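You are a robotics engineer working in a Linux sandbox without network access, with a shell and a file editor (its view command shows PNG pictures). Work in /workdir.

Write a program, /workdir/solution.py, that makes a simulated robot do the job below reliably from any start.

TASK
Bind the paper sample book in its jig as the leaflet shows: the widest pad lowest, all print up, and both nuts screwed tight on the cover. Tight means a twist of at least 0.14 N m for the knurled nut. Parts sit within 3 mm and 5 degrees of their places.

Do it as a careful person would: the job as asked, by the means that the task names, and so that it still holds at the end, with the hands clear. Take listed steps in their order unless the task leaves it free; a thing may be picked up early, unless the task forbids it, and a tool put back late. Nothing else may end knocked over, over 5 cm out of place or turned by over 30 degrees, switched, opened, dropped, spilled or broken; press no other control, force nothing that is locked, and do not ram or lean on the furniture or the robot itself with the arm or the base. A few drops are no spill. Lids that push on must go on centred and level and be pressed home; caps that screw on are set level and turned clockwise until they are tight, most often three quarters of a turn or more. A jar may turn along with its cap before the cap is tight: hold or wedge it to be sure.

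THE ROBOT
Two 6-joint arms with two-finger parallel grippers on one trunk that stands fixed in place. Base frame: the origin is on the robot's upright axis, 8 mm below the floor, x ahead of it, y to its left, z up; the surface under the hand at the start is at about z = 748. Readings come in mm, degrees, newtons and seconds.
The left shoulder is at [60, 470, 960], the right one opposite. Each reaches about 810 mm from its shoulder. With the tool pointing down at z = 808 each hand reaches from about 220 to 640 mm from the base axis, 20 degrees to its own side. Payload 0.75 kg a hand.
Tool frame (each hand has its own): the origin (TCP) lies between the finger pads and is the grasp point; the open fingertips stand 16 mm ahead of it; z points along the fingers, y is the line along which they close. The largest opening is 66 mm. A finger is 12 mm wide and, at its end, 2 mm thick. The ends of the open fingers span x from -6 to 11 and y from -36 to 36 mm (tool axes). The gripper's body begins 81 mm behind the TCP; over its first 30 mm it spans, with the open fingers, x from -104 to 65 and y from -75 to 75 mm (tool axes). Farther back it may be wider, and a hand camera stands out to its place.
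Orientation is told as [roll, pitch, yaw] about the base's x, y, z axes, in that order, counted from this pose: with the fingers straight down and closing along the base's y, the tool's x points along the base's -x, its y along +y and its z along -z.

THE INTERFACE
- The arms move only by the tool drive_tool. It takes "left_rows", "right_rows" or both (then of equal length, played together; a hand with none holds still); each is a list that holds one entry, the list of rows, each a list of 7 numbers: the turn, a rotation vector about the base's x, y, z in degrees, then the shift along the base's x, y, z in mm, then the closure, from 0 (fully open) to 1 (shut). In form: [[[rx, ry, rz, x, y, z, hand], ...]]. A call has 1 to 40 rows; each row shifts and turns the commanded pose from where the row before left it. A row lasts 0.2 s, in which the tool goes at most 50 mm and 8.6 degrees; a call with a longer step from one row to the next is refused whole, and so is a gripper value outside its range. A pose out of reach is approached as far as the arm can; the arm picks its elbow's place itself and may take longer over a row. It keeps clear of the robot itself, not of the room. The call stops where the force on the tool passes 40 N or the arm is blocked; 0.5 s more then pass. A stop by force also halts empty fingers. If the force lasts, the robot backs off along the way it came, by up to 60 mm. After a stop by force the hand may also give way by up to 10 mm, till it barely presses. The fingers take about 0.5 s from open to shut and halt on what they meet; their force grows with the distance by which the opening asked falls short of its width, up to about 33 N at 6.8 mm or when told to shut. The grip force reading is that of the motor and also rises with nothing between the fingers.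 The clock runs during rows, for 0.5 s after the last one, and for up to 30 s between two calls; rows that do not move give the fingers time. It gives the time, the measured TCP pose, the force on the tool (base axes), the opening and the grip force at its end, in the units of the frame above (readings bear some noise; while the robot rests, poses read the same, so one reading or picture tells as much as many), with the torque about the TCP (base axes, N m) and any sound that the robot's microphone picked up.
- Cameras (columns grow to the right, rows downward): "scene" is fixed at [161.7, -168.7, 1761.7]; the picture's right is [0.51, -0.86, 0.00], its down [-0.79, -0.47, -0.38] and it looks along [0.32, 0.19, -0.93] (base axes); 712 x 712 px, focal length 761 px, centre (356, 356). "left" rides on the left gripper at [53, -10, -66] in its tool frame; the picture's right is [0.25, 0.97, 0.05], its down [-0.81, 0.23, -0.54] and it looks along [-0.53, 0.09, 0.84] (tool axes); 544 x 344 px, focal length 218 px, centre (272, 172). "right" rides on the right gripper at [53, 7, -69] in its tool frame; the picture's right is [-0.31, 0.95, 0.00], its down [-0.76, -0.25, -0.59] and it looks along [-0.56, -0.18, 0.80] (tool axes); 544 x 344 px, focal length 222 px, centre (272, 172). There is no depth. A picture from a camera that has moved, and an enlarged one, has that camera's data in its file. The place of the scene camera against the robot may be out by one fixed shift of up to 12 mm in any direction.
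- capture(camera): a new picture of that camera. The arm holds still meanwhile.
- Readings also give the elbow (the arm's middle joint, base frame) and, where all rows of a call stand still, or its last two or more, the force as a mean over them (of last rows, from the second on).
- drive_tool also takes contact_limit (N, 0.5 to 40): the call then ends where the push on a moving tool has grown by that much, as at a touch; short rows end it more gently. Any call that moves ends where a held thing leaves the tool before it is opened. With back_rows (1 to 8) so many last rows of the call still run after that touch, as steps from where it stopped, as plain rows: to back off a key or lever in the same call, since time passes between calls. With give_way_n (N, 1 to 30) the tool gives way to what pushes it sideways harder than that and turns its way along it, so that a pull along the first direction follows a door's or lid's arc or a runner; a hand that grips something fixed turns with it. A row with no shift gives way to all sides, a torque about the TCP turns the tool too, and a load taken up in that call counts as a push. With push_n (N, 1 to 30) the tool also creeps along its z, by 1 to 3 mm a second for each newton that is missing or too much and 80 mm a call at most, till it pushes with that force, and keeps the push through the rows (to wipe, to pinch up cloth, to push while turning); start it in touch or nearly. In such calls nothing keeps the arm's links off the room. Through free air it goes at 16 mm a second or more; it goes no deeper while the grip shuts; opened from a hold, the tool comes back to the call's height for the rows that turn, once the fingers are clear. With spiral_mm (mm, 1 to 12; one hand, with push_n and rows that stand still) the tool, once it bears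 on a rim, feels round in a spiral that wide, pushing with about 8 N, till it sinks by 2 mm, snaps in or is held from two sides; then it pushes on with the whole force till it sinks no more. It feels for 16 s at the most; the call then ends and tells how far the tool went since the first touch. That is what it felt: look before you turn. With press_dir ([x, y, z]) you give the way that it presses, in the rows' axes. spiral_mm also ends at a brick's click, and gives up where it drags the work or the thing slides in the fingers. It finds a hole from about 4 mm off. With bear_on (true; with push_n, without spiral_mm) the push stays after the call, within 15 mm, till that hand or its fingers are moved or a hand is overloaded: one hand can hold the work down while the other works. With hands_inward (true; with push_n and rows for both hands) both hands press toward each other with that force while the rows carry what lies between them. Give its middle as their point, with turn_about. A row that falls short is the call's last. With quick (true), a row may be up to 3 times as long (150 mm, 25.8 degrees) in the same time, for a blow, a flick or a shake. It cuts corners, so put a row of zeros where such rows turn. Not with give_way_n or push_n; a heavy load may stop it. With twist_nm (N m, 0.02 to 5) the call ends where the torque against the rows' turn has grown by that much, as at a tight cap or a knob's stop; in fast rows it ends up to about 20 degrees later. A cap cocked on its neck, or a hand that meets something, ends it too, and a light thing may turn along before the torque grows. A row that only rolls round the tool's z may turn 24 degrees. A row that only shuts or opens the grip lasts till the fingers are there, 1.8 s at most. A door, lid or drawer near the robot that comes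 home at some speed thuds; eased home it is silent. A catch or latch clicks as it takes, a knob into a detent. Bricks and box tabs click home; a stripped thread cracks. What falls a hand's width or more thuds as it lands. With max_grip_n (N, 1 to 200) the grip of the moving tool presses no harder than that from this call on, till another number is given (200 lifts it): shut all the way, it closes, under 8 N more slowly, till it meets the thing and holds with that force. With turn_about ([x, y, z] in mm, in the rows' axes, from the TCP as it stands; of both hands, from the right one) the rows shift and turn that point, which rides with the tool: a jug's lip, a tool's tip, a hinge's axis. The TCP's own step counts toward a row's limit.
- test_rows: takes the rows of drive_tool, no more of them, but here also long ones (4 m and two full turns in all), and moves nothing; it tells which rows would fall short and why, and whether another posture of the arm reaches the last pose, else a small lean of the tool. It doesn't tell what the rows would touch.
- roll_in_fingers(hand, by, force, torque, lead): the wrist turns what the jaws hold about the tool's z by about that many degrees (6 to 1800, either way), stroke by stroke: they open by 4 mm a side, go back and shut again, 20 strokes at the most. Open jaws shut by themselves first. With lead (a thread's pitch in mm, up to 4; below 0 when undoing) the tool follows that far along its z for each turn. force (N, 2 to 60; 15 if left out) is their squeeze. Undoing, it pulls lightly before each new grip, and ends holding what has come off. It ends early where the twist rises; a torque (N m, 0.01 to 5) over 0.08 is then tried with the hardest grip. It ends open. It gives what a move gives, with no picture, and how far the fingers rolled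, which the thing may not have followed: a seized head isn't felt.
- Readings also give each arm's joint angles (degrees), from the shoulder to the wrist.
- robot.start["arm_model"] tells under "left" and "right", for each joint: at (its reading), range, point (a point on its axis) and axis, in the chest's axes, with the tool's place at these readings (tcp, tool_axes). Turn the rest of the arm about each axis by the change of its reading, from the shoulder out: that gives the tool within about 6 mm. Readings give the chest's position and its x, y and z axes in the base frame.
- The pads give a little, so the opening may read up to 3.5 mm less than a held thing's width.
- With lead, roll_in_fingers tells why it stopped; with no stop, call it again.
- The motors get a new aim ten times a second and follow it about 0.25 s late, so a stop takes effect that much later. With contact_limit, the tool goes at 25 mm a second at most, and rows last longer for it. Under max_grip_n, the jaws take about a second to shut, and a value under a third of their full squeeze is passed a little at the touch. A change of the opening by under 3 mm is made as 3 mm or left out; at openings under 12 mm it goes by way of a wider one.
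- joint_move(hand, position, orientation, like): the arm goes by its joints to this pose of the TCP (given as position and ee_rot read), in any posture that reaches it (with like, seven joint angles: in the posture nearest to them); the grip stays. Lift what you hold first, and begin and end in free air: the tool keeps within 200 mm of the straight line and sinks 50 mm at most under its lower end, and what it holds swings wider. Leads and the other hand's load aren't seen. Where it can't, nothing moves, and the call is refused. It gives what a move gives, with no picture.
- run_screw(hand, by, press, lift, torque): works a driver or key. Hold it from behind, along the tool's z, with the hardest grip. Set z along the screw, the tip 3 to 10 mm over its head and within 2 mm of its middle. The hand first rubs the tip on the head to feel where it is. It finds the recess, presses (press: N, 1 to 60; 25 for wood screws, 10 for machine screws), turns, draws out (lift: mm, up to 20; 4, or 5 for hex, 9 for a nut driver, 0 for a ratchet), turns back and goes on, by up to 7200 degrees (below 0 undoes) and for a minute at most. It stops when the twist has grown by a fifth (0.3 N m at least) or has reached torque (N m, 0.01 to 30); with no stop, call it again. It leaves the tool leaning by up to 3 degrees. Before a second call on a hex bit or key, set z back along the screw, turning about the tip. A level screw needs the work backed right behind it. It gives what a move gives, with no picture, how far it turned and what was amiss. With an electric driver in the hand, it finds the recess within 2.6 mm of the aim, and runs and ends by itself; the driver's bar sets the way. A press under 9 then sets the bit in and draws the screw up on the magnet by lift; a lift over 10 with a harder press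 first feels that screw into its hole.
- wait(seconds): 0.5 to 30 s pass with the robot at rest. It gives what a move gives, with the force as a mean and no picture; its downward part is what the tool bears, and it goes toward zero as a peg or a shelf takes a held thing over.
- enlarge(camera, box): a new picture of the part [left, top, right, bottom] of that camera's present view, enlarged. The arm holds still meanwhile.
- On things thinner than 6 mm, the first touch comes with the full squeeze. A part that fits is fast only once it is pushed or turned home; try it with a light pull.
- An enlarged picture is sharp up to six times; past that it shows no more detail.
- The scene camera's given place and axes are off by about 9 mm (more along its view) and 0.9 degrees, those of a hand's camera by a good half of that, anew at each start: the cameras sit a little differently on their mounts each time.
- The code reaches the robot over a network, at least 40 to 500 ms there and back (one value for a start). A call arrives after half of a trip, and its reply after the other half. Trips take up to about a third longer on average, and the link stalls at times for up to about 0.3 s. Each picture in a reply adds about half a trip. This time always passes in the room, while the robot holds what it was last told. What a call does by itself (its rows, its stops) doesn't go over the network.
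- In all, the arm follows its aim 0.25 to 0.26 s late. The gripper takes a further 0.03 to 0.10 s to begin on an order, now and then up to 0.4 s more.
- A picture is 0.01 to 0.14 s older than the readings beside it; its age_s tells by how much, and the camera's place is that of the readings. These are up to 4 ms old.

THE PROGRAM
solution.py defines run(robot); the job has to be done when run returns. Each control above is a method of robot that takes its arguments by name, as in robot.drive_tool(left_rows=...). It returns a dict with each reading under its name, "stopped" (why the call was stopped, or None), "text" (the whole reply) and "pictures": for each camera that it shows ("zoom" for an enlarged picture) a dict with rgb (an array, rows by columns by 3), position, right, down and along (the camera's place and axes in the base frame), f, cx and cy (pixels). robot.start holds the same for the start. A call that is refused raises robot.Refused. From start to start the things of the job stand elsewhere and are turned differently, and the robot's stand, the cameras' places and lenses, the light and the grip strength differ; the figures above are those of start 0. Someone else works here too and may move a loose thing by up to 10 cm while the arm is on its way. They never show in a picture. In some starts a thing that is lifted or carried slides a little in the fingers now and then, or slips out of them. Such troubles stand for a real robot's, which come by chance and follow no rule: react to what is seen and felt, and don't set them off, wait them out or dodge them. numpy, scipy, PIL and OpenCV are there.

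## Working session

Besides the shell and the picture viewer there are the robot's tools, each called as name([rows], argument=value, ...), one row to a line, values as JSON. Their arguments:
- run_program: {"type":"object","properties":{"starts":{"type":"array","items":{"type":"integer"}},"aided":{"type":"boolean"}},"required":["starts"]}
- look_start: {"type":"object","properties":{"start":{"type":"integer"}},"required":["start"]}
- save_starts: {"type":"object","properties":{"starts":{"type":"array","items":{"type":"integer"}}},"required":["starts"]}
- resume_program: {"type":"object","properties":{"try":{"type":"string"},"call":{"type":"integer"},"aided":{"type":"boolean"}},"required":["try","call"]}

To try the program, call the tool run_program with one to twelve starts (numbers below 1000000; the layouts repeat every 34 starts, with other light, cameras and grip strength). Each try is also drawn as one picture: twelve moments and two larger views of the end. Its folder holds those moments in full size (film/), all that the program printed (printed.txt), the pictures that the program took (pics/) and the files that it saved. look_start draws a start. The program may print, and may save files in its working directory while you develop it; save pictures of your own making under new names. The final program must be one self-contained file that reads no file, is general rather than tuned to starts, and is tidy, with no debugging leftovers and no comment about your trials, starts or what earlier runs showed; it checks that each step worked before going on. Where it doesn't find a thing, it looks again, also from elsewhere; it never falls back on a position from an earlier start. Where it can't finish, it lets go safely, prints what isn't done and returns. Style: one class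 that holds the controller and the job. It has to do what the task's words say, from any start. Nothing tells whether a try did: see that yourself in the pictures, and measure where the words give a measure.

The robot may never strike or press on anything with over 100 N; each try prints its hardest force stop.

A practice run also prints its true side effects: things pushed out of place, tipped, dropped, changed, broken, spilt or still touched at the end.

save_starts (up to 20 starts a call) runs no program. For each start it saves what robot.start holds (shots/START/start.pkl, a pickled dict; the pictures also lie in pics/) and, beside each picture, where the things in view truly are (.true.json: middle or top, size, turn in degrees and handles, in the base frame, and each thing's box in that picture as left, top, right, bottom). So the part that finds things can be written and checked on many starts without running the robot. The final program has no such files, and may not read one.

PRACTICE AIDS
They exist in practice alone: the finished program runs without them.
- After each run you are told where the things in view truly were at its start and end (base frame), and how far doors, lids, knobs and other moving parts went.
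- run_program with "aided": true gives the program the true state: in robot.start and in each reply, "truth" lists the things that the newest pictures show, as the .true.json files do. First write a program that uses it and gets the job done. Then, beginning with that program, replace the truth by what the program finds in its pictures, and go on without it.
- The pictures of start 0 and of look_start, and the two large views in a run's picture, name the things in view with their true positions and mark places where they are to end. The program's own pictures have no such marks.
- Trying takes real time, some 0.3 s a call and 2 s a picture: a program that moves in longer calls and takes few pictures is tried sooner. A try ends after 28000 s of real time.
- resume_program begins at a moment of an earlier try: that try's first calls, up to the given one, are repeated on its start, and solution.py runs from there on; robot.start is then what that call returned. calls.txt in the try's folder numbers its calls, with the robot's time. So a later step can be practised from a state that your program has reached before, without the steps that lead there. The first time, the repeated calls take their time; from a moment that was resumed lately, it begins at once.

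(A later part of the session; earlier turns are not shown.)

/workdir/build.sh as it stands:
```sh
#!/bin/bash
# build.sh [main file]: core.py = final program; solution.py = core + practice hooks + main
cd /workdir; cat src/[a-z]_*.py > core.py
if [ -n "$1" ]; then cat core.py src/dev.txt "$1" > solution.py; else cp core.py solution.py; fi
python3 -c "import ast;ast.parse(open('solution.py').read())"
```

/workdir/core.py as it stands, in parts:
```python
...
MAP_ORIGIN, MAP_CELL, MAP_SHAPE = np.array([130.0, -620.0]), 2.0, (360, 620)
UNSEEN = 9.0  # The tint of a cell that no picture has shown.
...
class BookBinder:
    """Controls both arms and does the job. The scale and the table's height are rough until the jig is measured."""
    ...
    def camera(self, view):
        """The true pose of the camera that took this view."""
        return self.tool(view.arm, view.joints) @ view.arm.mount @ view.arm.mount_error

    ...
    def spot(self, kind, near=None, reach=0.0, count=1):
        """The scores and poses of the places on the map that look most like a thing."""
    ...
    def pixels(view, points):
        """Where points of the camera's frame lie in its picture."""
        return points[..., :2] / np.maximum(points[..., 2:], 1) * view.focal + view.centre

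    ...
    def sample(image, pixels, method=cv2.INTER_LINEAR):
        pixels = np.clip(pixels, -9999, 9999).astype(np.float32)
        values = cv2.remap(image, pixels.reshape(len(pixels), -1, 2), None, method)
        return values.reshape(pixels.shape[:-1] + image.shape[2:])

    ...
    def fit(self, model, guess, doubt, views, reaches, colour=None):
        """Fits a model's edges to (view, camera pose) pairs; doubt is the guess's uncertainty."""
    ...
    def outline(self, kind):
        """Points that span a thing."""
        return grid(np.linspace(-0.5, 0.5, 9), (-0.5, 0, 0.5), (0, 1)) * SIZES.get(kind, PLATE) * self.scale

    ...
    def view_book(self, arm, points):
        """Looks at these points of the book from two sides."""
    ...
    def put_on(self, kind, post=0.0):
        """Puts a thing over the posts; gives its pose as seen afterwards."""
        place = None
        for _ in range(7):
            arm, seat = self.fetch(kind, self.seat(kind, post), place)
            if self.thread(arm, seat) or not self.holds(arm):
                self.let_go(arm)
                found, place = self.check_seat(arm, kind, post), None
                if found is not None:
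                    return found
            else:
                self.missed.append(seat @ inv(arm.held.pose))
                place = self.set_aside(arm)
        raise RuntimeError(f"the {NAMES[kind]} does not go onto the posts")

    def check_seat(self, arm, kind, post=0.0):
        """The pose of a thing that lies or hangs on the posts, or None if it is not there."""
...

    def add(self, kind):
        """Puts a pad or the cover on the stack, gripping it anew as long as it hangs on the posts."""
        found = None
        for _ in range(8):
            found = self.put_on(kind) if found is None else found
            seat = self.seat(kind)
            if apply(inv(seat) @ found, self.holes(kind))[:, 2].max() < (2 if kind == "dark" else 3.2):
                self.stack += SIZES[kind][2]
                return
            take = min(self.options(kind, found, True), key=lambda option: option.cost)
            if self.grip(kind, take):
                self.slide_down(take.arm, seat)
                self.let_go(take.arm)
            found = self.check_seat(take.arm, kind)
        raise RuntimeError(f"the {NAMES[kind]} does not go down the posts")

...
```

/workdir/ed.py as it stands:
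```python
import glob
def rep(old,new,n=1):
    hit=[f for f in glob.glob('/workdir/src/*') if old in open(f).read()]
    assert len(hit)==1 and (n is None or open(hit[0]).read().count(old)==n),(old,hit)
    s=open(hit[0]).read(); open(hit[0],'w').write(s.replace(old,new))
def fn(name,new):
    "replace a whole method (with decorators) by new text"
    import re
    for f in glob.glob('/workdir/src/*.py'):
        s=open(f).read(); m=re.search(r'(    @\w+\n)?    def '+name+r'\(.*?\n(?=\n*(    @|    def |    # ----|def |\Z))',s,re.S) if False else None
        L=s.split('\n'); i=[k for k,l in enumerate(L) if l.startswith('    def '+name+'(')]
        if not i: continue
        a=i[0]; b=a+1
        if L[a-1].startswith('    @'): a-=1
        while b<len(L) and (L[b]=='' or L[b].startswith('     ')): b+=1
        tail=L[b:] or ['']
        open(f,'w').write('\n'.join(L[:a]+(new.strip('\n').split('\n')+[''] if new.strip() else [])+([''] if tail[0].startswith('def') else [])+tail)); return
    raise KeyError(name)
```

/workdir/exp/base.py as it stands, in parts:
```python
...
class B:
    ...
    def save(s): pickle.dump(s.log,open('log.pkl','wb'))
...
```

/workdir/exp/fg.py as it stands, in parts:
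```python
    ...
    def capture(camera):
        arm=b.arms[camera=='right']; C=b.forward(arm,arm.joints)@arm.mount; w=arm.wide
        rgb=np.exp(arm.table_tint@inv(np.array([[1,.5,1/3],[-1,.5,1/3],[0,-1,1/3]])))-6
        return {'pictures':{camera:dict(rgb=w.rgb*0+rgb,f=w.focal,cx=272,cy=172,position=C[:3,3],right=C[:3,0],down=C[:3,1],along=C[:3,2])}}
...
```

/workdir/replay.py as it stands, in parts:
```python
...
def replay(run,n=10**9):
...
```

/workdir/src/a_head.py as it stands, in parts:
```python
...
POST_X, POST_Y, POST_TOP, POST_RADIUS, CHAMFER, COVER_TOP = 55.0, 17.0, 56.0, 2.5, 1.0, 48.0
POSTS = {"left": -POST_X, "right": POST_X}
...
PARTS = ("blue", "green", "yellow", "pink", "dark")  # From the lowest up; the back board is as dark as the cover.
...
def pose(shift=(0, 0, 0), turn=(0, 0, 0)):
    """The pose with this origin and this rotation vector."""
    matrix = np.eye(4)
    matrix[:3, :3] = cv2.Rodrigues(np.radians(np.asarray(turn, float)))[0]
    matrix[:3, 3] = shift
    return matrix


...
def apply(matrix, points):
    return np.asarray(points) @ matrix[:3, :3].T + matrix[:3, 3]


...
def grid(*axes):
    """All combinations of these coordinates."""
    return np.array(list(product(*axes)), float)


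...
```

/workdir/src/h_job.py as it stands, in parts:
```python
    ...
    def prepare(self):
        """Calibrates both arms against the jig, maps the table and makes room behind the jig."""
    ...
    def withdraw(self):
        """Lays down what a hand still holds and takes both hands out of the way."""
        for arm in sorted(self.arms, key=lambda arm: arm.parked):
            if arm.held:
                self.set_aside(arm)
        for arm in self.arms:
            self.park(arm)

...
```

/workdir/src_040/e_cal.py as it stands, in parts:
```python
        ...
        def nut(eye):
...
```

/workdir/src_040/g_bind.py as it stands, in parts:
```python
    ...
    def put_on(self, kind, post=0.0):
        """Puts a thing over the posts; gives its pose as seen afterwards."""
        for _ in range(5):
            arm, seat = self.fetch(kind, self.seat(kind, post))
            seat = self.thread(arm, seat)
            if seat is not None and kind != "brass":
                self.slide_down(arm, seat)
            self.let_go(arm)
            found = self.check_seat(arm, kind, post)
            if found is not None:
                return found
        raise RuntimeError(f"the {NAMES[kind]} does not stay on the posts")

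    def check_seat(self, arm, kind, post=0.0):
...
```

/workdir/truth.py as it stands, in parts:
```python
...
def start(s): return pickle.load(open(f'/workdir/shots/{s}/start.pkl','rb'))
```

```bash
cd /workdir && cat > /tmp/e.py <<'EOF'
import sys; sys.path.insert(0,'/workdir')
from ed import *
rep('''                found, place = self.check_seat(arm, kind, post), None
                if found is not None:
                    return found
''','''                found = self.check_seat(arm, kind, post)
                if found is not None:
                    return found
                place = self.stray_nut(arm) if kind == "brass" else None
''')
rep('''    def add(self, kind):''','''    def stray_nut(self, arm):
        """The pose of a nut that stands loose on the cover, or None."""
        points = grid(range(-72, 73, 12), (1, 12, 23), (COVER_TOP,)) * self.scale
        views = self.view_book(arm, apply(self.jig, np.vstack([point + self.outline("brass") for point in points])))
        fits = [self.fit(self.nut_edges, self.jig @ pose(point), (8, 8, 1, 1, 1, 0.01), views, (8, 5, 3, 1.5, 1))
                for point in points]
        loose = [found for found in fits if all(norm((found.pose - nut.pose)[:2, 3]) > 9 for nut in self.nuts)]
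        found = max(loose, key=lambda found: found.share)
        return found.pose if found.share > 0.7 else None

    def add(self, kind):''')
EOF
python3 /tmp/e.py && sed -n 1,25p src/dev.txt | cut -c1-220; tail -22 src/dev.txt | cut -c1-220
```

```text
# ======== practice only ========
import pickle, time, traceback
from PIL import Image
np.set_printoptions(precision=2,suppress=True,linewidth=220)
REC=[]; LOG=[None]
def strip(r): return {**r,'pictures':{c:{k:v for k,v in p.items() if k!='rgb'} for c,p in r['pictures'].items()}}
def log(*a): print(*a,file=LOG[0],flush=True)
class Spy:
    def __init__(s,robot):
        s.r=robot; s.start=robot.start; s.Refused=robot.Refused; s.n=0; s.truth={}; s.last=robot.start; s.note(robot.start)
    def note(s,r):
        for t in r.get('truth') or []:
            s.truth[(t['name'],t['size'][1]) if t['name']!='knurled nut' else (t['name'],round(t['centre'][0]/30),round(t['centre'][1]/30))]=t
    def __getattr__(s,n):
        def f(**k):
            r=getattr(s.r,n)(**k); s.n+=1; s.note(r); REC.append((n,k,strip(r)))
            if 'left_position' in r:
                s.last=r
                x=[l for l in r['text'].split('\n') if l and not l.startswith(('left_','right_','chest','clock','left joints','right joints','stops so far','stopped in'))]
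                if x or r['stopped']: log('   !!',s.n,n,r['stopped'],x)
            return r
        return f
def P(b,*a): log('[%d %.0fs]'%(b.robot.n,b.robot.last['clock']),*a)
def _drv2(b,r,arm,*a,**k):
    who=[f.name for f in traceback.extract_stack(limit=6)]
    if 'turn_nut' in who and (who[2]=='follow' or who[2]=='spread' and not len(a[0])) and 'line' not in who and 'cross' not in who and 'straddle' not in who and 'lower' not in who:
        T=NUT[0]; c=apply(T[0],FINGERTIP); e=apply(b.tool(arm),FINGERTIP)-c
        NUT[1].append('[%.1f %.1f %.1f F%.0f T%.2f]'%(*e,arm.force,arm.torque))
trace('drive',after=_drv2)
def _t0(b,arm,nut,hold,*a,**k): NUT[:]=nut@hold,[]
trace('straddle',after=lambda b,r,arm,nut,grasp:(NUT[1].append('seen %s'%(None if r is None else (r-nut)[:3,3].round(1))),r is None or NUT.__setitem__(0,[r@grasp])))
trace('turn_nut',before=_t0,after=lambda b,r,arm,nut,tools,step,*a,**k:P(b,'TURN',arm.name[0]+'C'*len(k),'lean %.0f n %d step %d'%(np.degrees(np.arccos(-tools[0][2,2]*.999999)),len(tools),step),'T',*['%.0f'%(100*t) for t
trace('draw_nearer',after=lambda b,r,kind,place:P(b,'DRAWN',kind))
trace('check_seat',after=lambda b,r,arm,kind,post=0.:P(b,'SEAT',kind,None if r is None else to_vector(inv(b.seat(kind,post))@r)))
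trace('prepare',after=lambda b,r:(report(b),dump(b)))
trace('add',after=lambda b,r,k:(P(b,'ADDED',k),dump(b)))
trace('fasten',after=lambda b,r,k:(P(b,'FASTENED',k),dump(b)))
trace('tighten',before=lambda b,nut,n:P(b,'TIGHTEN',nut.post,n),after=lambda b,r,nut,n:P(b,'TIGHT idle %.3f'%np.median(nut.idle)))
trace('withdraw',before=lambda b:(P(b,'WITHDRAW'),dump(b)))
trace('set_aside',before=lambda b,arm,*a:(SEAT.__setitem__(0,None),P(b,'ASIDE',arm.held.kind)))
trace('slide_down',before=lambda b,arm,seat:P(b,'SLIDING'))
trace('plan_righting',after=lambda b,r,nut:P(b,'FLIP','tilt %.0f'%np.degrees(np.arccos(nut[2,2])),nut[:3,3],r.arm.name,'lean %.0f rest %.0f cost %.1f'%(np.degrees(np.arccos(-(r.place@r.grasp)[2,2]*.99999)),np.degrees(np.
trace('inspect',after=lambda b,r,kind,place:kind!='brass' or P(b,'NUT',None if r is None else (apply(r,Z*7*b.scale),'tilt %.0f'%np.degrees(np.arccos(r[2,2]*.99999))),[(t['centre'],t.get('tilt')) for t in REC[-1][2].get('
trace('hand_over',before=lambda b,g,t,gr:P(b,'HANDING',g.held.kind,g.name),after=lambda b,r,g,t,gr:P(b,'HANDED',r is t,to_vector(gr@r.held.pose)))
trace('turn_over',after=lambda b,r,kind,place:P(b,'FLIP',kind,None if r is None else (r[:3,3],round(r[2,2],2))))
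```

```bash
cd /workdir && cat > exp/m84.py <<'EOF'
def main(b):
    rng=np.random.default_rng(int(abs(b.robot.start['left_position'][0])*100)); left=[0]; arm_=[None]; touch=b.touch_cover; real=b.robot.drive_tool
    def drive_tool(**k):
        a=arm_[0]; rows=a and k.get(a.name+'_rows')
        if rows and len(rows[0])>4:
            rows=rows[0]; arm_[0]=None; d=np.cumsum([norm(r[3:6]) for r in rows]); i=int(np.searchsorted(d,rng.uniform(5,min(130,d[-1]))))
            for r in rows[i:i+2]: r[6]=0.4
            rows+=[[0.]*6+[1.]]*min(3,40-len(rows)); P(b,'DROP at %.0f of %.0f'%(d[i],d[-1]))
        return real(**k)
    b.robot.drive_tool=drive_tool
    def tc(arm,seat):
        if left[0]: left[0]-=1; arm_[0]=arm
        return touch(arm,seat)
    b.touch_cover=tc; stray=b.stray_nut
    def sn(arm):
        r=stray(arm); T=b.robot.capture(camera='scene')['truth']+b.robot.capture(camera=arm.name)['truth']
        P(b,'STRAY',None if r is None else (inv(b.jig)@r)[:3,3],{(*apply(inv(b.jig),t['centre']).round().tolist(),t['tilt']) for t in T if t['name']=='knurled nut'}); return r
    b.stray_nut=sn
    b.prepare()
    for kind in PARTS: b.add(kind)
    for side,post in POSTS.items():
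        left[0]=3; b.nuts.append(Record(pose=b.put_on('brass',post)))
    b.withdraw(); print('all on')
EOF
./build.sh exp/m84.py; grep -n "def run" -A10 src/dev.txt | cut -c1-200
```

```text
78:def run(robot):
79-    LOG[0]=open('log.txt','w'); REC.append(('start',{},robot.start))
80-    t=time.process_time()
81-    if 'RESUME' in globals():
82-        b=BookBinder.__new__(BookBinder); b.robot=Spy(robot); b.robot.n=RESUME[1]; b.robot.last={'clock':0}
83-        restore(b,'/workdir/runs/%s/state%04d.pkl'%RESUME)
84-    else: b=BookBinder(Spy(robot))
85-    try: main(b)
86-    except Exception as e: traceback.print_exc(file=LOG[0]); print('EXC',repr(e))
87-    pickle.dump(REC,open('rec.pkl','wb'))
88-    P(b,'end cpu %.0f'%(time.process_time()-t))
```

run_program(starts=[240,241,242,243,244,245], aided=true)

```text
start 240: the program ran to its end; ended at 2140 s after 1074 calls; force stops 0; side effects: none; picture: runs/060_start240/film.png
truly, at the start (base frame, mm): sample pad middle [537.0, -62.0, 748.0], turned 91.0 degrees; sample pad middle [348.0, 102.0, 752.0], turned -2.0 degrees; sample pad middle [521.0, 130.0, 760.0], turned 136.0 degrees; sample pad middle [537.0, -332.0, 748.0], turned 10.0 degrees; front cover middle [400.0, 305.0, 745.0], turned 143.0 degrees; knurled nut middle [346.0, -421.0, 750.0], turned -142.0 degrees; paper rest middle [468.0, 249.0, 749.0], turned 57.0 degrees; back board middle [438.0, -33.0, 778.0], turned -95.0 degrees; paper rest middle [351.0, -271.0, 749.0], turned -95.0 degrees; leaflet middle [690.0, -57.0, 874.0], turned -95.0 degrees
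truly, at the end (base frame, mm): sample pad middle [438.0, -33.0, 760.0], turned -95.0 degrees; sample pad middle [442.0, -33.0, 769.0], turned -95.0 degrees; sample pad middle [444.0, -34.0, 779.0], turned -95.0 degrees; sample pad middle [448.0, -33.0, 789.0], turned -95.0 degrees; front cover middle [451.0, -34.0, 796.0], turned -95.0 degrees; knurled nut middle [450.0, -88.0, 810.0], turned 162.0 degrees; knurled nut middle [460.0, 19.0, 810.0], turned 156.0 degrees; rocket fin middle [303.0, 635.0, 772.0], turned -85.0 degrees; rocket fin middle [251.0, 630.0, 772.0], turned -85.0 degrees; rocket fin middle [355.0, 640.0, 772.0], turned -85.0 degrees; fin holder middle [277.0, 633.0, 749.0], turned -85.0 degrees; dinosaur skull middle [296.0, -680.0, 773.0], turned -109.0 degrees; neck frill middle [341.0, -736.0, 789.0], turned -109.0 degrees; small leg frame middle [398.0, -755.0, 804.0], turned -109.0 degrees; large leg frame middle [455.0, -775.0, 809.0], turned -109.0 degrees; horn piece middle [264.0, -775.0, 778.0], turned -109.0 degrees
A move of the right arm fell short: stopped in row 9 (right hand): the held thing left the tool; the commanded pose is now the measured one.
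A move of the right arm fell short: stopped in row 6 (right hand): the held thing left the tool; the commanded pose is now the measured one.
A move of the right arm fell short: stopped in row 8 (right hand): the held thing left the tool; the commanded pose is now the measured one.
all on

start 241: the program ran to its end; ended at 2044 s after 1088 calls; force stops 0; side effects: sb nut0 on the floor; picture: runs/060_start241/film.png
truly, at the start (base frame, mm): sample pad middle [376.0, -207.0, 750.0], turned -14.0 degrees; sample pad middle [316.0, 365.0, 744.0], turned 40.0 degrees; sample pad middle [580.0, 401.0, 745.0], turned -150.0 degrees; sample pad middle [558.0, -284.0, 738.0], turned -102.0 degrees; front cover middle [424.0, 347.0, 744.0], turned -103.0 degrees; knurled nut middle [522.0, -147.0, 740.0], turned -107.0 degrees; knurled nut middle [480.0, 168.0, 740.0], turned -73.0 degrees; back board middle [418.0, 93.0, 769.0], turned -88.0 degrees; paper rest middle [393.0, -141.0, 739.0], turned -85.0 degrees; paper rest middle [411.0, 379.0, 739.0], turned -73.0 degrees; leaflet middle [672.0, 101.0, 874.0], turned -88.0 degrees
truly, at the end (base frame, mm): sample pad middle [417.0, 93.0, 750.0], turned -88.0 degrees; sample pad middle [421.0, 93.0, 760.0], turned -88.0 degrees; sample pad middle [423.0, 93.0, 770.0], turned -89.0 degrees; sample pad middle [426.0, 93.0, 780.0], turned -88.0 degrees; front cover middle [429.0, 93.0, 787.0], turned -88.0 degrees; knurled nut middle [432.0, 148.0, 800.0], turned -100.0 degrees; paper rest middle [411.0, 379.0, 739.0], turned -73.0 degrees; back board middle [417.0, 93.0, 769.0], turned -88.0 degrees; leaflet middle [672.0, 101.0, 874.0], turned -88.0 degrees; rocket fin middle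 [314.0, 685.0, 762.0], turned -119.0 degrees; small leg frame middle [468.0, -519.0, 795.0], turned -56.0 degrees; neck frill middle [417.0, -554.0, 780.0], turned -56.0 degrees; dinosaur skull middle [345.0, -556.0, 763.0], turned -56.0 degrees; large leg frame middle [516.0, -487.0, 801.0], turned -56.0 degrees; horn piece middle [329.0, -648.0, 762.0], turned -88.0 degrees; rocket fin middle [268.0, 710.0, 762.0], turned -119.0 degrees
EXC RuntimeError('the nut was not found')

start 242: the program ran to its end; ended at 2595 s after 1345 calls; force stops 0; side effects: sb nut1 is still touched; picture: runs/060_start242/film.png
truly, at the start (base frame, mm): sample pad middle [506.0, -236.0, 737.0], turned -80.0 degrees; sample pad middle [259.0, 258.0, 749.0], turned -89.0 degrees; sample pad middle [518.0, 303.0, 745.0], turned -87.0 degrees; sample pad middle [302.0, -180.0, 737.0], turned -19.0 degrees; front cover middle [390.0, 260.0, 746.0], turned 98.0 degrees; knurled nut middle [249.0, 47.0, 739.0], turned -15.0 degrees; knurled nut middle [289.0, -19.0, 739.0], turned -79.0 degrees; paper rest middle [385.0, 260.0, 738.0], turned -82.0 degrees; back board middle [409.0, -25.0, 766.0], turned -88.0 degrees; paper rest middle [346.0, -313.0, 738.0], turned -69.0 degrees; leaflet middle [662.0, -14.0, 872.0], turned -88.0 degrees
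truly, at the end (base frame, mm): sample pad middle [409.0, -26.0, 748.0], turned -88.0 degrees; sample pad middle [412.0, -26.0, 758.0], turned -88.0 degrees; sample pad middle [414.0, -26.0, 767.0], turned -88.0 degrees; sample pad middle [417.0, -26.0, 776.0], turned -88.0 degrees; front cover middle [420.0, -26.0, 783.0], turned -88.0 degrees; knurled nut middle [473.0, -238.0, 781.0], turned -9.0 degrees; paper rest middle [346.0, -313.0, 738.0], turned -69.0 degrees; back board middle [409.0, -26.0, 766.0], turned -88.0 degrees; leaflet middle [662.0, -14.0, 872.0], turned -88.0 degrees; large leg frame middle [458.0, -671.0, 797.0], turned -87.0 degrees; small leg frame middle [400.0, -675.0, 792.0], turned -87.0 degrees
A move of the right arm fell short: stopped in row 7 (right hand): the held thing left the tool; the commanded pose is now the measured one.
A move of the left arm fell short: stopped in row 6 (left hand): the held thing left the tool; the commanded pose is now the measured one.
A move of the right arm fell short: stopped in row 6 (right hand): the held thing left the tool; the commanded pose is now the measured one.
EXC RuntimeError('there is no place for the nut')

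start 243: the program ran to its end; ended at 2208 s after 1188 calls; force stops 0; side effects: none; picture: runs/060_start243/film.png
truly, at the start (base frame, mm): sample pad middle [485.0, -271.0, 761.0], turned -140.0 degrees; sample pad middle [392.0, 320.0, 761.0], turned 86.0 degrees; sample pad middle [522.0, 293.0, 758.0], turned -159.0 degrees; sample pad middle [370.0, 100.0, 749.0], turned 79.0 degrees; front cover middle [552.0, 157.0, 750.0], turned 92.0 degrees; knurled nut middle [292.0, -151.0, 751.0], turned 17.0 degrees; knurled nut middle [491.0, -81.0, 751.0], turned -35.0 degrees; back board middle [482.0, 94.0, 780.0], turned -92.0 degrees; paper rest middle [475.0, 376.0, 750.0], turned -94.0 degrees; paper rest middle [488.0, -209.0, 750.0], turned -116.0 degrees; leaflet middle [738.0, 67.0, 878.0], turned -91.0 degrees
truly, at the end (base frame, mm): sample pad middle [483.0, 94.0, 761.0], turned -92.0 degrees; sample pad middle [485.0, 94.0, 771.0], turned -92.0 degrees; sample pad middle [488.0, 94.0, 780.0], turned -92.0 degrees; sample pad middle [492.0, 93.0, 790.0], turned -92.0 degrees; front cover middle [495.0, 94.0, 797.0], turned -92.0 degrees; paper rest middle [488.0, -209.0, 750.0], turned -116.0 degrees; large leg frame middle [516.0, -573.0, 810.0], turned -66.0 degrees; small leg frame middle [461.0, -597.0, 805.0], turned -66.0 degrees; leg holder middle [434.0, -610.0, 752.0], turned -66.0 degrees; neck frill middle [407.0, -622.0, 790.0], turned -66.0 degrees; dinosaur skull middle [337.0, -612.0, 774.0], turned -66.0 degrees; horn piece middle [377.0, -703.0, 779.0], turned -66.0 degrees; paper rest middle [475.0, 376.0, 750.0], turned -94.0 degrees; rocket fin middle [388.0, 739.0, 774.0], turned -138.0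 degrees; back board middle [483.0, 94.0, 779.0], turned -92.0 degrees; rocket fin middle [353.0, 778.0, 774.0], turned -138.0 degrees
EXC RuntimeError('the nut was not found')

start 244: the program ran to its end; ended at 2867 s after 1430 calls; force stops 0; side effects: none; picture: runs/060_start244/film.png
truly, at the start (base frame, mm): sample pad middle [304.0, -300.0, 762.0], turned 124.0 degrees; sample pad middle [482.0, 256.0, 763.0], turned 113.0 degrees; sample pad middle [564.0, 335.0, 753.0], turned -128.0 degrees; sample pad middle [290.0, -116.0, 762.0], turned 83.0 degrees; front cover middle [401.0, -247.0, 761.0], turned 79.0 degrees; knurled nut middle [541.0, -84.0, 755.0], turned 92.0 degrees; paper rest middle [393.0, -285.0, 754.0], turned -98.0 degrees; back board middle [443.0, 0.0, 783.0], turned -97.0 degrees; paper rest middle [434.0, 307.0, 754.0], turned -106.0 degrees; leaflet middle [686.0, -32.0, 882.0], turned -97.0 degrees
truly, at the end (base frame, mm): sample pad middle [444.0, 0.0, 765.0], turned -97.0 degrees; sample pad middle [447.0, 0.0, 775.0], turned -97.0 degrees; sample pad middle [450.0, 0.0, 784.0], turned -97.0 degrees; sample pad middle [453.0, 0.0, 794.0], turned -97.0 degrees; front cover middle [456.0, -1.0, 801.0], turned -97.0 degrees; knurled nut middle [454.0, -55.0, 815.0], turned 46.0 degrees; small leg frame middle [391.0, -708.0, 809.0], turned -87.0 degrees; large leg frame middle [451.0, -705.0, 814.0], turned -87.0 degrees; dinosaur skull middle [268.0, -676.0, 778.0], turned -87.0 degrees; neck frill middle [330.0, -711.0, 794.0], turned -87.0 degrees; leg holder middle [360.0, -710.0, 756.0], turned -87.0 degrees; horn piece middle [273.0, -777.0, 783.0], turned -87.0 degrees; paper rest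 middle [434.0, 308.0, 754.0], turned -106.0 degrees; paper rest middle [398.0, -280.0, 754.0], turned -98.0 degrees
A move of the left arm fell short: stopped in row 8 (left hand): the held thing left the tool; the commanded pose is now the measured one.
A move of the right arm fell short: stopped in row 6 (right hand): the held thing left the tool; the commanded pose is now the measured one.
all on

start 245: the program ran to its end; ended at 1938 s after 1088 calls; force stops 0; side effects: none; picture: runs/060_start245/film.png
truly, at the start (base frame, mm): sample pad middle [342.0, 39.0, 744.0], turned 61.0 degrees; sample pad middle [392.0, 264.0, 757.0], turned 99.0 degrees; sample pad middle [641.0, 364.0, 744.0], turned -81.0 degrees; sample pad middle [439.0, -324.0, 753.0], turned -138.0 degrees; front cover middle [546.0, -44.0, 741.0], turned 77.0 degrees; knurled nut middle [391.0, 6.0, 746.0], turned 143.0 degrees; knurled nut middle [606.0, -271.0, 746.0], turned 52.0 degrees; paper rest middle [429.0, -216.0, 745.0], turned -125.0 degrees; back board middle [462.0, 41.0, 774.0], turned -91.0 degrees; paper rest middle [448.0, 324.0, 745.0], turned -88.0 degrees; leaflet middle [722.0, 27.0, 873.0], turned -92.0 degrees
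truly, at the end (base frame, mm): sample pad middle [462.0, 41.0, 755.0], turned -91.0 degrees; sample pad middle [465.0, 41.0, 765.0], turned -91.0 degrees; sample pad middle [469.0, 42.0, 775.0], turned -91.0 degrees; sample pad middle [471.0, 42.0, 784.0], turned -91.0 degrees; front cover middle [474.0, 42.0, 791.0], turned -91.0 degrees; knurled nut middle [479.0, 94.0, 804.0], turned 141.0 degrees; knurled nut middle [478.0, -12.0, 804.0], turned -149.0 degrees; dinosaur skull middle [444.0, -568.0, 766.0], turned -119.0 degrees; horn piece middle [399.0, -650.0, 771.0], turned -119.0 degrees; neck frill middle [476.0, -626.0, 782.0], turned -119.0 degrees; small leg frame middle [524.0, -653.0, 795.0], turned -119.0 degrees; paper rest middle [448.0, 324.0, 745.0], turned -88.0 degrees; leg holder middle [500.0, -639.0, 746.0], turned -119.0 degrees; large leg frame middle [573.0, -679.0, 800.0], turned -119.0 degrees
all on
```

```bash
cd /workdir && for s in 240 241 242 243 244 245; do echo == $s; grep -h "DROP\|STRAY" runs/060_start$s/log.txt | tr '\n' ' ' | sed 's/\[\([0-9]*\) [0-9]*s\] DROP/\n\1 DROP/g; s/\[[0-9]* [0-9]*s\]//g; s/\.0//g' | cut -c1-170; echo; done; for s in 242 243; do echo == $s; grep -h "NUT\|FLIP\|ASIDE\|survey\|PICK\|DRAWN\|Error\|!!" runs/060_start$s/log.txt | tail -24 | cut -c1-190; done
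```

```text
== 240

547 DROP at 89 of 476  STRAY None set() 
645 DROP at 43 of 395  STRAY None set() 
681 DROP at 81 of 387  STRAY None set() 
785 DROP at 26 of 195  STRAY None set() 
892 DROP at 32 of 203  STRAY None set() 
928 DROP at 90 of 205  STRAY None set() 

== 241

486 DROP at 118 of 179  STRAY None {(244, 94, 1, 0), (25, -43, 9, 0)} 
556 DROP at 119 of 243  STRAY None {(98, -97, 1, 180), (25, -43, 9, 0)} 
692 DROP at 74 of 209  STRAY None {(25, -43, 9, 0), (-213, -192, -735, 90)} 

== 242

474 DROP at 85 of 166  STRAY None set() 
511 DROP at 124 of 213  STRAY None set() 
682 DROP at 31 of 387  STRAY None set() 
1011 DROP at 46 of 274  STRAY None set() 
1179 DROP at 113 of 227  STRAY None {(124, -12, 1, 0), (-57, 10, 58, 0)} 

== 243

488 DROP at 117 of 380  STRAY None set() 
526 DROP at 92 of 251  STRAY None set() 
662 DROP at 117 of 175  STRAY None {(106, 25, 8, 180), (21, -99, 0, 180)} 

== 244

515 DROP at 17 of 302  STRAY None {(160, -52, 1, 0), (82, -128, 1, 0)} 
629 DROP at 18 of 216  STRAY None {(160, -51, 1, 0), (83, -128, 1, 0)} 
668 DROP at 113 of 244  STRAY None {(94, -71, 1, 180), (83, -128, 1, 0)} 
967 DROP at 97 of 230  STRAY None set() 
1155 DROP at 117 of 334  STRAY None {(-55, 23, 61, 0), (254, 105, 1, 180)} 
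1282 DROP at 29 of 228  STRAY None {(157, -47, 1, 0), (-54, 23, 61, 0)} 

== 245

441 DROP at 50 of 152  STRAY None {(31, -65, 0, 0), (309, 156, 0, 0)} 
479 DROP at 106 of 414  STRAY None {(31, -66, 0, 0), (275, 146, 0, 0)} 
550 DROP at 33 of 412  STRAY None {(31, -66, 0, 0), (243, 154, 0, 180)} 
725 DROP at 130 of 378  STRAY None {(-53, 23, 58, 0), (213, 95, 0, 180)} 
828 DROP at 83 of 413  STRAY None {(-53, 23, 58, 0), (320, 107, 0, 180)} 
934 DROP at 33 of 381  STRAY None {(368, -40, 0, 0), (-53, 22, 58, 0)} 

== 242
[1118 2128s] ASIDE brass
[1134 2158s] NUT (array([ 463.8 , -278.14,  740.36]), 'tilt 90') [([461.0, -271.0, 743.0], 90)]
[1134 2158s] FLIP tilt 90 [ 459.99 -272.9   740.4 ] right lean 38 rest 13 cost 1.6
[1148 2183s] PICK brass True 19.0 [-0.29  0.22 -2.55 -1.1  -0.11 -0.11]
[1148 2183s] ASIDE brass
[1165 2212s] NUT (array([ 438.38, -226.73,  737.06]), 'tilt 1') [([423.0, 26.0, 796.0], 0), ([435.0, -221.0, 739.0], 0)]
[1179 2240s] PICK brass True 19.0 [ 1.09  0.48  1.75  0.26  0.18 -0.16]
[1214 2322s] NUT None [([423.0, 26.0, 796.0], 0), ([407.0, -156.0, 739.0], 0)]
[1229 2362s] NUT None [([423.0, 26.0, 796.0], 0), ([407.0, -156.0, 739.0], 0)]
[1244 2399s] NUT None [([423.0, 26.0, 796.0], 0), ([407.0, -156.0, 739.0], 0)]
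[1267 2455s] survey; leaflet (array([563.37, -24.  , 730.06,   0.  ,   0.  , -88.03]), np.float64(440.2572080613052))
[1272 2464s] NUT (array([ 411.92, -162.14,  737.44]), 'tilt 0') [([407.0, -156.0, 739.0], 0)]
   !! 1292 drive_tool stopped in row 6 (right hand): the held thing left the tool; the commanded pose is now the measured one []
[1295 2504s] PICK brass False 32.0 
[1300 2510s] NUT (array([ 401.2 , -171.32,  740.95]), 'tilt 90') [([396.0, -165.0, 743.0], 90)]
[1300 2510s] FLIP tilt 90 [ 406.32 -167.35  740.92] right lean 0 rest 90 cost 6.1
[1314 2540s] PICK brass True 19.2 [ 1.47  0.52 -1.5   0.21 -0.73 -0.03]
[1314 2540s] ASIDE brass
[1330 2569s] NUT (array([ 478.65, -243.46,  740.32]), 'tilt 90') [([475.0, -236.0, 743.0], 90)]
[1330 2569s] FLIP tilt 90 [ 477.73 -249.87  740.32] right lean 35 rest 15 cost 1.8
[1345 2595s] PICK brass True 18.9 [ 0.35  0.3   1.85 -0.4   0.16 -0.53]
[1345 2595s] ASIDE brass
    raise RuntimeError(f"there is no place for the {NAMES[kind]}")
RuntimeError: there is no place for the nut
== 243
[801 1341s] ASIDE brass
[817 1368s] NUT (array([420.96, 271.29, 749.67]), 'tilt 1') [([416.0, 273.0, 751.0], 0)]
[831 1394s] PICK brass True 20.4 [ 0.71 -0.58  1.56 -0.34 -0.67 -0.17]
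[887 1475s] NUT None [([501.0, 147.0, 810.0], 0), ([507.0, -15.0, 759.0], 180)]
[903 1521s] NUT None [([501.0, 147.0, 810.0], 0), ([507.0, -15.0, 759.0], 180)]
[919 1563s] NUT None [([501.0, 147.0, 810.0], 0)]
[945 1626s] survey; leaflet (array([642.63,  65.  , 741.62,  -0.  ,  -0.  , -91.15]), np.float64(418.08350892336665))
[961 1665s] NUT None [([501.0, 147.0, 810.0], 0), ([507.0, -15.0, 759.0], 180)]
[976 1701s] NUT None [([501.0, 147.0, 810.0], 0)]
[991 1735s] NUT None [([501.0, 147.0, 810.0], 0)]
[1007 1776s] NUT None [([501.0, 147.0, 810.0], 0)]
[1022 1813s] NUT None [([501.0, 147.0, 810.0], 0)]
[1050 1876s] survey; leaflet (array([642.63,  65.  , 741.62,  -0.  ,  -0.  , -91.15]), np.float64(418.08350892336665))
[1066 1916s] NUT None [([501.0, 147.0, 810.0], 0), ([507.0, -15.0, 759.0], 180)]
[1081 1951s] NUT None [([501.0, 147.0, 810.0], 0)]
[1096 1984s] NUT None [([501.0, 147.0, 810.0], 0), ([507.0, -15.0, 759.0], 180)]
[1112 2026s] NUT None [([501.0, 147.0, 810.0], 0), ([507.0, -15.0, 759.0], 180)]
[1127 2062s] NUT None [([501.0, 147.0, 810.0], 0), ([507.0, -15.0, 759.0], 180)]
[1143 2104s] NUT None [([501.0, 147.0, 810.0], 0), ([507.0, -15.0, 759.0], 180)]
[1158 2140s] NUT None [([501.0, 147.0, 810.0], 0)]
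[1173 2174s] NUT None [([501.0, 147.0, 810.0], 0)]
[1188 2208s] NUT None [([501.0, 147.0, 810.0], 0)]
    raise RuntimeError(f"the {NAMES[kind]} was not found")
RuntimeError: the nut was not found
```

```bash
cd /workdir && ls runs/060_start243 runs/060_start241 | tr '\n' ' '; cat > exp/nplate.py <<'EOF'
import sys,pickle,numpy as np
sys.path.insert(0,'/workdir')
import replay as R, solution as S
run,n=sys.argv[1],int(sys.argv[2])
S_,b=R.replay(run,n)
d={k:v for k,v in vars(b).items() if k in('arms','scale','table','jig','leaflet','missed','nuts','cast','stack','map','cells')}
d['views']=[v for v in b.views if v.n>int(sys.argv[3])]
pickle.dump(d,open('/tmp/np_%s.pkl'%run[-3:],'wb'))
EOF
(RP=/tmp/r1 python3 exp/nplate.py runs/060_start243 946 655 | tail -1 & RP=/tmp/r2 python3 exp/nplate.py runs/060_start241 900 485 | tail -1; wait);  RP=/tmp/r2 python3 exp/nplate.py runs/060_start242 1344 1300 | tail -1; grep -n "survey" runs/060_start241/log.txt | cut -c1-40
```

```text
< truncated: earlier output is in /tmp/bash_jobs.1000/9ede2c450034/stdout >
measure_nut.jpg f1183_5523_measure_nut.jpg f1183_5524_measure_nut.jpg f1183_5525_measure_nut.jpg f1183_5526_measure_nut.jpg f1183_5527_measure_nut.jpg f1183_5528_measure_nut.jpg f1183_5529_measure_nut.jpg f1183_5530_measure_nut.jpg f1183_5531_measure_nut.jpg f1183_5532_measure_nut.jpg f1183_5533_measure_nut.jpg f1183_5534_measure_nut.jpg f1183_5535_measure_nut.jpg f1183_5536_measure_nut.jpg f1183_5537_measure_nut.jpg f1183_5538_measure_nut.jpg f1183_5539_measure_nut.jpg f1183_5540_measure_nut.jpg f1183_5541_measure_nut.jpg f1183_5542_measure_nut.jpg f1183_5543_measure_nut.jpg f1183_5544_measure_nut.jpg f1183_5545_measure_nut.jpg f1183_5546_measure_nut.jpg f1183_5547_measure_nut.jpg f1183_5548_measure_nut.jpg f1183_5549_measure_nut.jpg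 f1183_5550_measure_nut.jpg f1183_5551_measure_nut.jpg f1183_5552_measure_nut.jpg f1183_5553_measure_nut.jpg f1183_5554_measure_nut.jpg f1183_5555_measure_nut.jpg f1183_5556_measure_nut.jpg f1183_5557_measure_nut.jpg f1183_5558_measure_nut.jpg f1183_5559_measure_nut.jpg f1183_5560_measure_nut.jpg f1183_5561_measure_nut.jpg f1183_5562_measure_nut.jpg f1183_5563_measure_nut.jpg f1183_5564_measure_nut.jpg f1183_5565_measure_nut.jpg f1183_5566_measure_nut.jpg f1183_5567_measure_nut.jpg f1183_5568_measure_nut.jpg f1183_5569_measure_nut.jpg f1183_5570_measure_nut.jpg f1183_5571_measure_nut.jpg f1183_5572_measure_nut.jpg f1183_5573_measure_nut.jpg f1183_5574_measure_nut.jpg f1183_5575_measure_nut.jpg f1183_5576_measure_nut.jpg f1183_5577_measure_nut.jpg f1183_5578_measure_nut.jpg f1183_5579_measure_nut.jpg f1183_5580_measure_nut.jpg f1183_5581_measure_nut.jpg f1183_5582_measure_nut.jpg f1183_5583_measure_nut.jpg f1183_5584_measure_nut.jpg f1183_5585_measure_nut.jpg f1188_5586_measure_nut.jpg f1188_5587_measure_nut.jpg f1188_5588_measure_nut.jpg f1188_5589_measure_nut.jpg f1188_5590_measure_nut.jpg f1188_5591_measure_nut.jpg f1188_5592_measure_nut.jpg f1188_5593_measure_nut.jpg f1188_5594_measure_nut.jpg f1188_5595_measure_nut.jpg f1188_5596_measure_nut.jpg f1188_5597_measure_nut.jpg f1188_5598_measure_nut.jpg f1188_5599_measure_nut.jpg f1188_5600_measure_nut.jpg f1188_5601_measure_nut.jpg f1188_5602_measure_nut.jpg f1188_5603_measure_nut.jpg f1188_5604_measure_nut.jpg f1188_5605_measure_nut.jpg f1188_5606_measure_nut.jpg f1188_5607_measure_nut.jpg f1188_5608_measure_nut.jpg f1188_5609_measure_nut.jpg f1188_5610_measure_nut.jpg f1188_5611_measure_nut.jpg f1188_5612_measure_nut.jpg f1188_5613_measure_nut.jpg f1188_5614_measure_nut.jpg f1188_5615_measure_nut.jpg f1188_5616_measure_nut.jpg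 f1188_5617_measure_nut.jpg f1188_5618_measure_nut.jpg f1188_5619_measure_nut.jpg f1188_5620_measure_nut.jpg f1188_5621_measure_nut.jpg f1188_5622_measure_nut.jpg f1188_5623_measure_nut.jpg f1188_5624_measure_nut.jpg f1188_5625_measure_nut.jpg f1188_5626_measure_nut.jpg f1188_5627_measure_nut.jpg f1188_5628_measure_nut.jpg f1188_5629_measure_nut.jpg f1188_5630_measure_nut.jpg f1188_5631_measure_nut.jpg f1188_5632_measure_nut.jpg f1188_5633_measure_nut.jpg f1188_5634_measure_nut.jpg f1188_5635_measure_nut.jpg f1188_5636_measure_nut.jpg f1188_5637_measure_nut.jpg f1188_5638_measure_nut.jpg f1188_5639_measure_nut.jpg f1188_5640_measure_nut.jpg f1188_5641_measure_nut.jpg f1188_5642_measure_nut.jpg f1188_5643_measure_nut.jpg f1188_5644_measure_nut.jpg f1188_5645_measure_nut.jpg f1188_5646_measure_nut.jpg f1188_5647_measure_nut.jpg f1188_5648_measure_nut.jpg f1188_5649_measure_nut.jpg f1188_5650_measure_nut.jpg f1188_5651_measure_nut.jpg f1188_5652_measure_nut.jpg f1188_5653_measure_nut.jpg f1188_5654_measure_nut.jpg f1188_5655_measure_nut.jpg f1188_5656_measure_nut.jpg f1188_5657_measure_nut.jpg f1188_5658_measure_nut.jpg f1188_5659_measure_nut.jpg f1188_5660_measure_nut.jpg f1188_5661_measure_nut.jpg film film.png log.txt map0087.png map0754.png map0945.png map1050.png pics printed.txt rec.pkl solution.py state0087.pkl state0190.pkl state0249.pkl state0310.pkl state0378.pkl state0461.pkl replay ended at 947
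replay ended at 901
Still running in the background as job /tmp/bash_jobs.1000/9ede2c450034 (pid 18600).
```

```bash
cd /workdir && df -h . | tail -1; find runs -name 'f*_measure_nut.jpg' -delete; cat > exp/np_show.py <<'EOF'
import sys,pickle,numpy as np
sys.path.insert(0,'/workdir')
import core as S
from core import *
from PIL import Image
np.set_printoptions(precision=2,suppress=True,linewidth=200)
def load(s):
    b=S.BookBinder.__new__(S.BookBinder); vars(b).update(pickle.load(open('/tmp/np_%s.pkl'%s,'rb'))); return b
if __name__=='__main__':
  rows=[]
  for s,p in ((243,(106,25,8)),(241,(25,-43,9))):
    b=load(s); P=apply(b.jig,p); t=[]
    c=((b.jig[:2,3]-MAP_ORIGIN)/2).astype(int); m=b.map[c[0]-50:c[0]+50,c[1]-80:c[1]+80]
    M=np.array([[1, 0.5, 1 / 3], [-1, 0.5, 1 / 3], [0, -1, 1 / 3]])
    rgb=np.clip(np.exp(np.clip((m+b.arms[0].table_tint)@inv(M),0,7))-6,0,255); rgb[m[...,0]==UNSEEN]=0
    t.append(cv2.resize(rgb[::-1,::-1].astype(np.uint8),(400,250)))
    for v in b.views:
        px=b.pixels(v,apply(inv(b.camera(v)),P[None]))
        if v.focal>400 and b.sample(v.free,px)[0] and len(t)<4 and v.n>(660 if s==243 else 490): t.append(cv2.resize(v.rgb.astype(np.uint8),(400,250))); print(v.n,end=' ')
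    rows.append(np.hstack(t)); print([(round(float(sc),2),apply(inv(b.jig),pl[:3,3])[:2].round().tolist()) for sc,pl in b.spot('brass',count=9)],b.spot('brass',P,10)[0][0])
  Image.fromarray(np.vstack(rows)).save('/workdir/pics/a.png')
EOF
python3 exp/np_show.py
```

```text
/dev/vda        252G   43G   39G  53% /
668 868 [(0.58, [-342.0, -132.0]), (0.57, [394.0, 67.0]), (0.56, [-226.0, -135.0]), (0.56, [210.0, -29.0]), (0.55, [328.0, -80.0]), (0.53, [275.0, 118.0]), (0.53, [289.0, 28.0]), (0.51, [381.0, 39.0]), (0.5, [-223.0, -63.0])] 0.45407578
626 675 716 [(0.52, [-382.0, 108.0]), (0.48, [177.0, -115.0]), (0.48, [167.0, 42.0]), (0.47, [-315.0, -139.0]), (0.47, [-191.0, -104.0]), (0.46, [-259.0, 143.0]), (0.46, [292.0, 48.0]), (0.45, [-354.0, 13.0]), (0.45, [-372.0, 70.0])] 0.278148Traceback (most recent call last):
  File "/workdir/exp/np_show.py", line 21, in <module>
    Image.fromarray(np.vstack(rows)).save('/workdir/pics/a.png')
                    ~~~~~~~~~^^^^^^
    return _nx.concatenate(arrs, 0, dtype=dtype, casting=casting)
           ~~~~~~~~~~~~~~~^^^^^^^^^^^^^^^^^^^^^^^^^^^^^^^^^^^^^^^
ValueError: all the input array dimensions except for the concatenation axis must match exactly, but along dimension 1, the array at index 0 has size 1200 and the array at index 1 has size 1600
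```

View /workdir/pics/a.png

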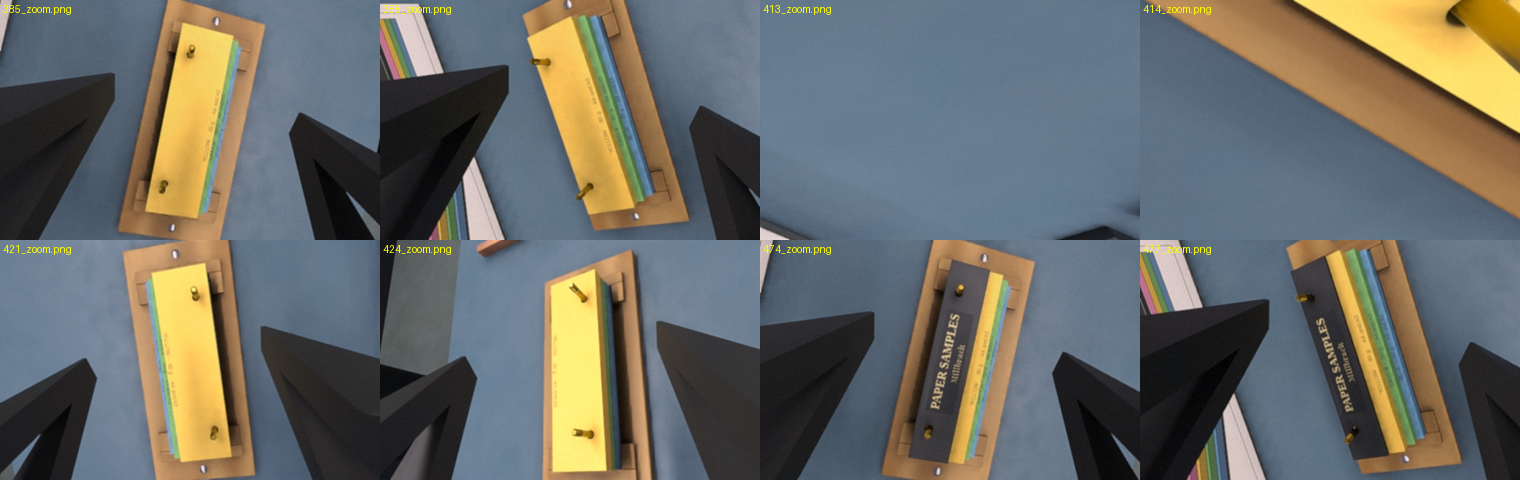

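```bash
cd /workdir && sed -i 's/len(t)<4/len(t)<3/; s/(400,250)/(500,312)/g' exp/np_show.py && python3 exp/np_show.py >/dev/null
```

```text
(no output)
```

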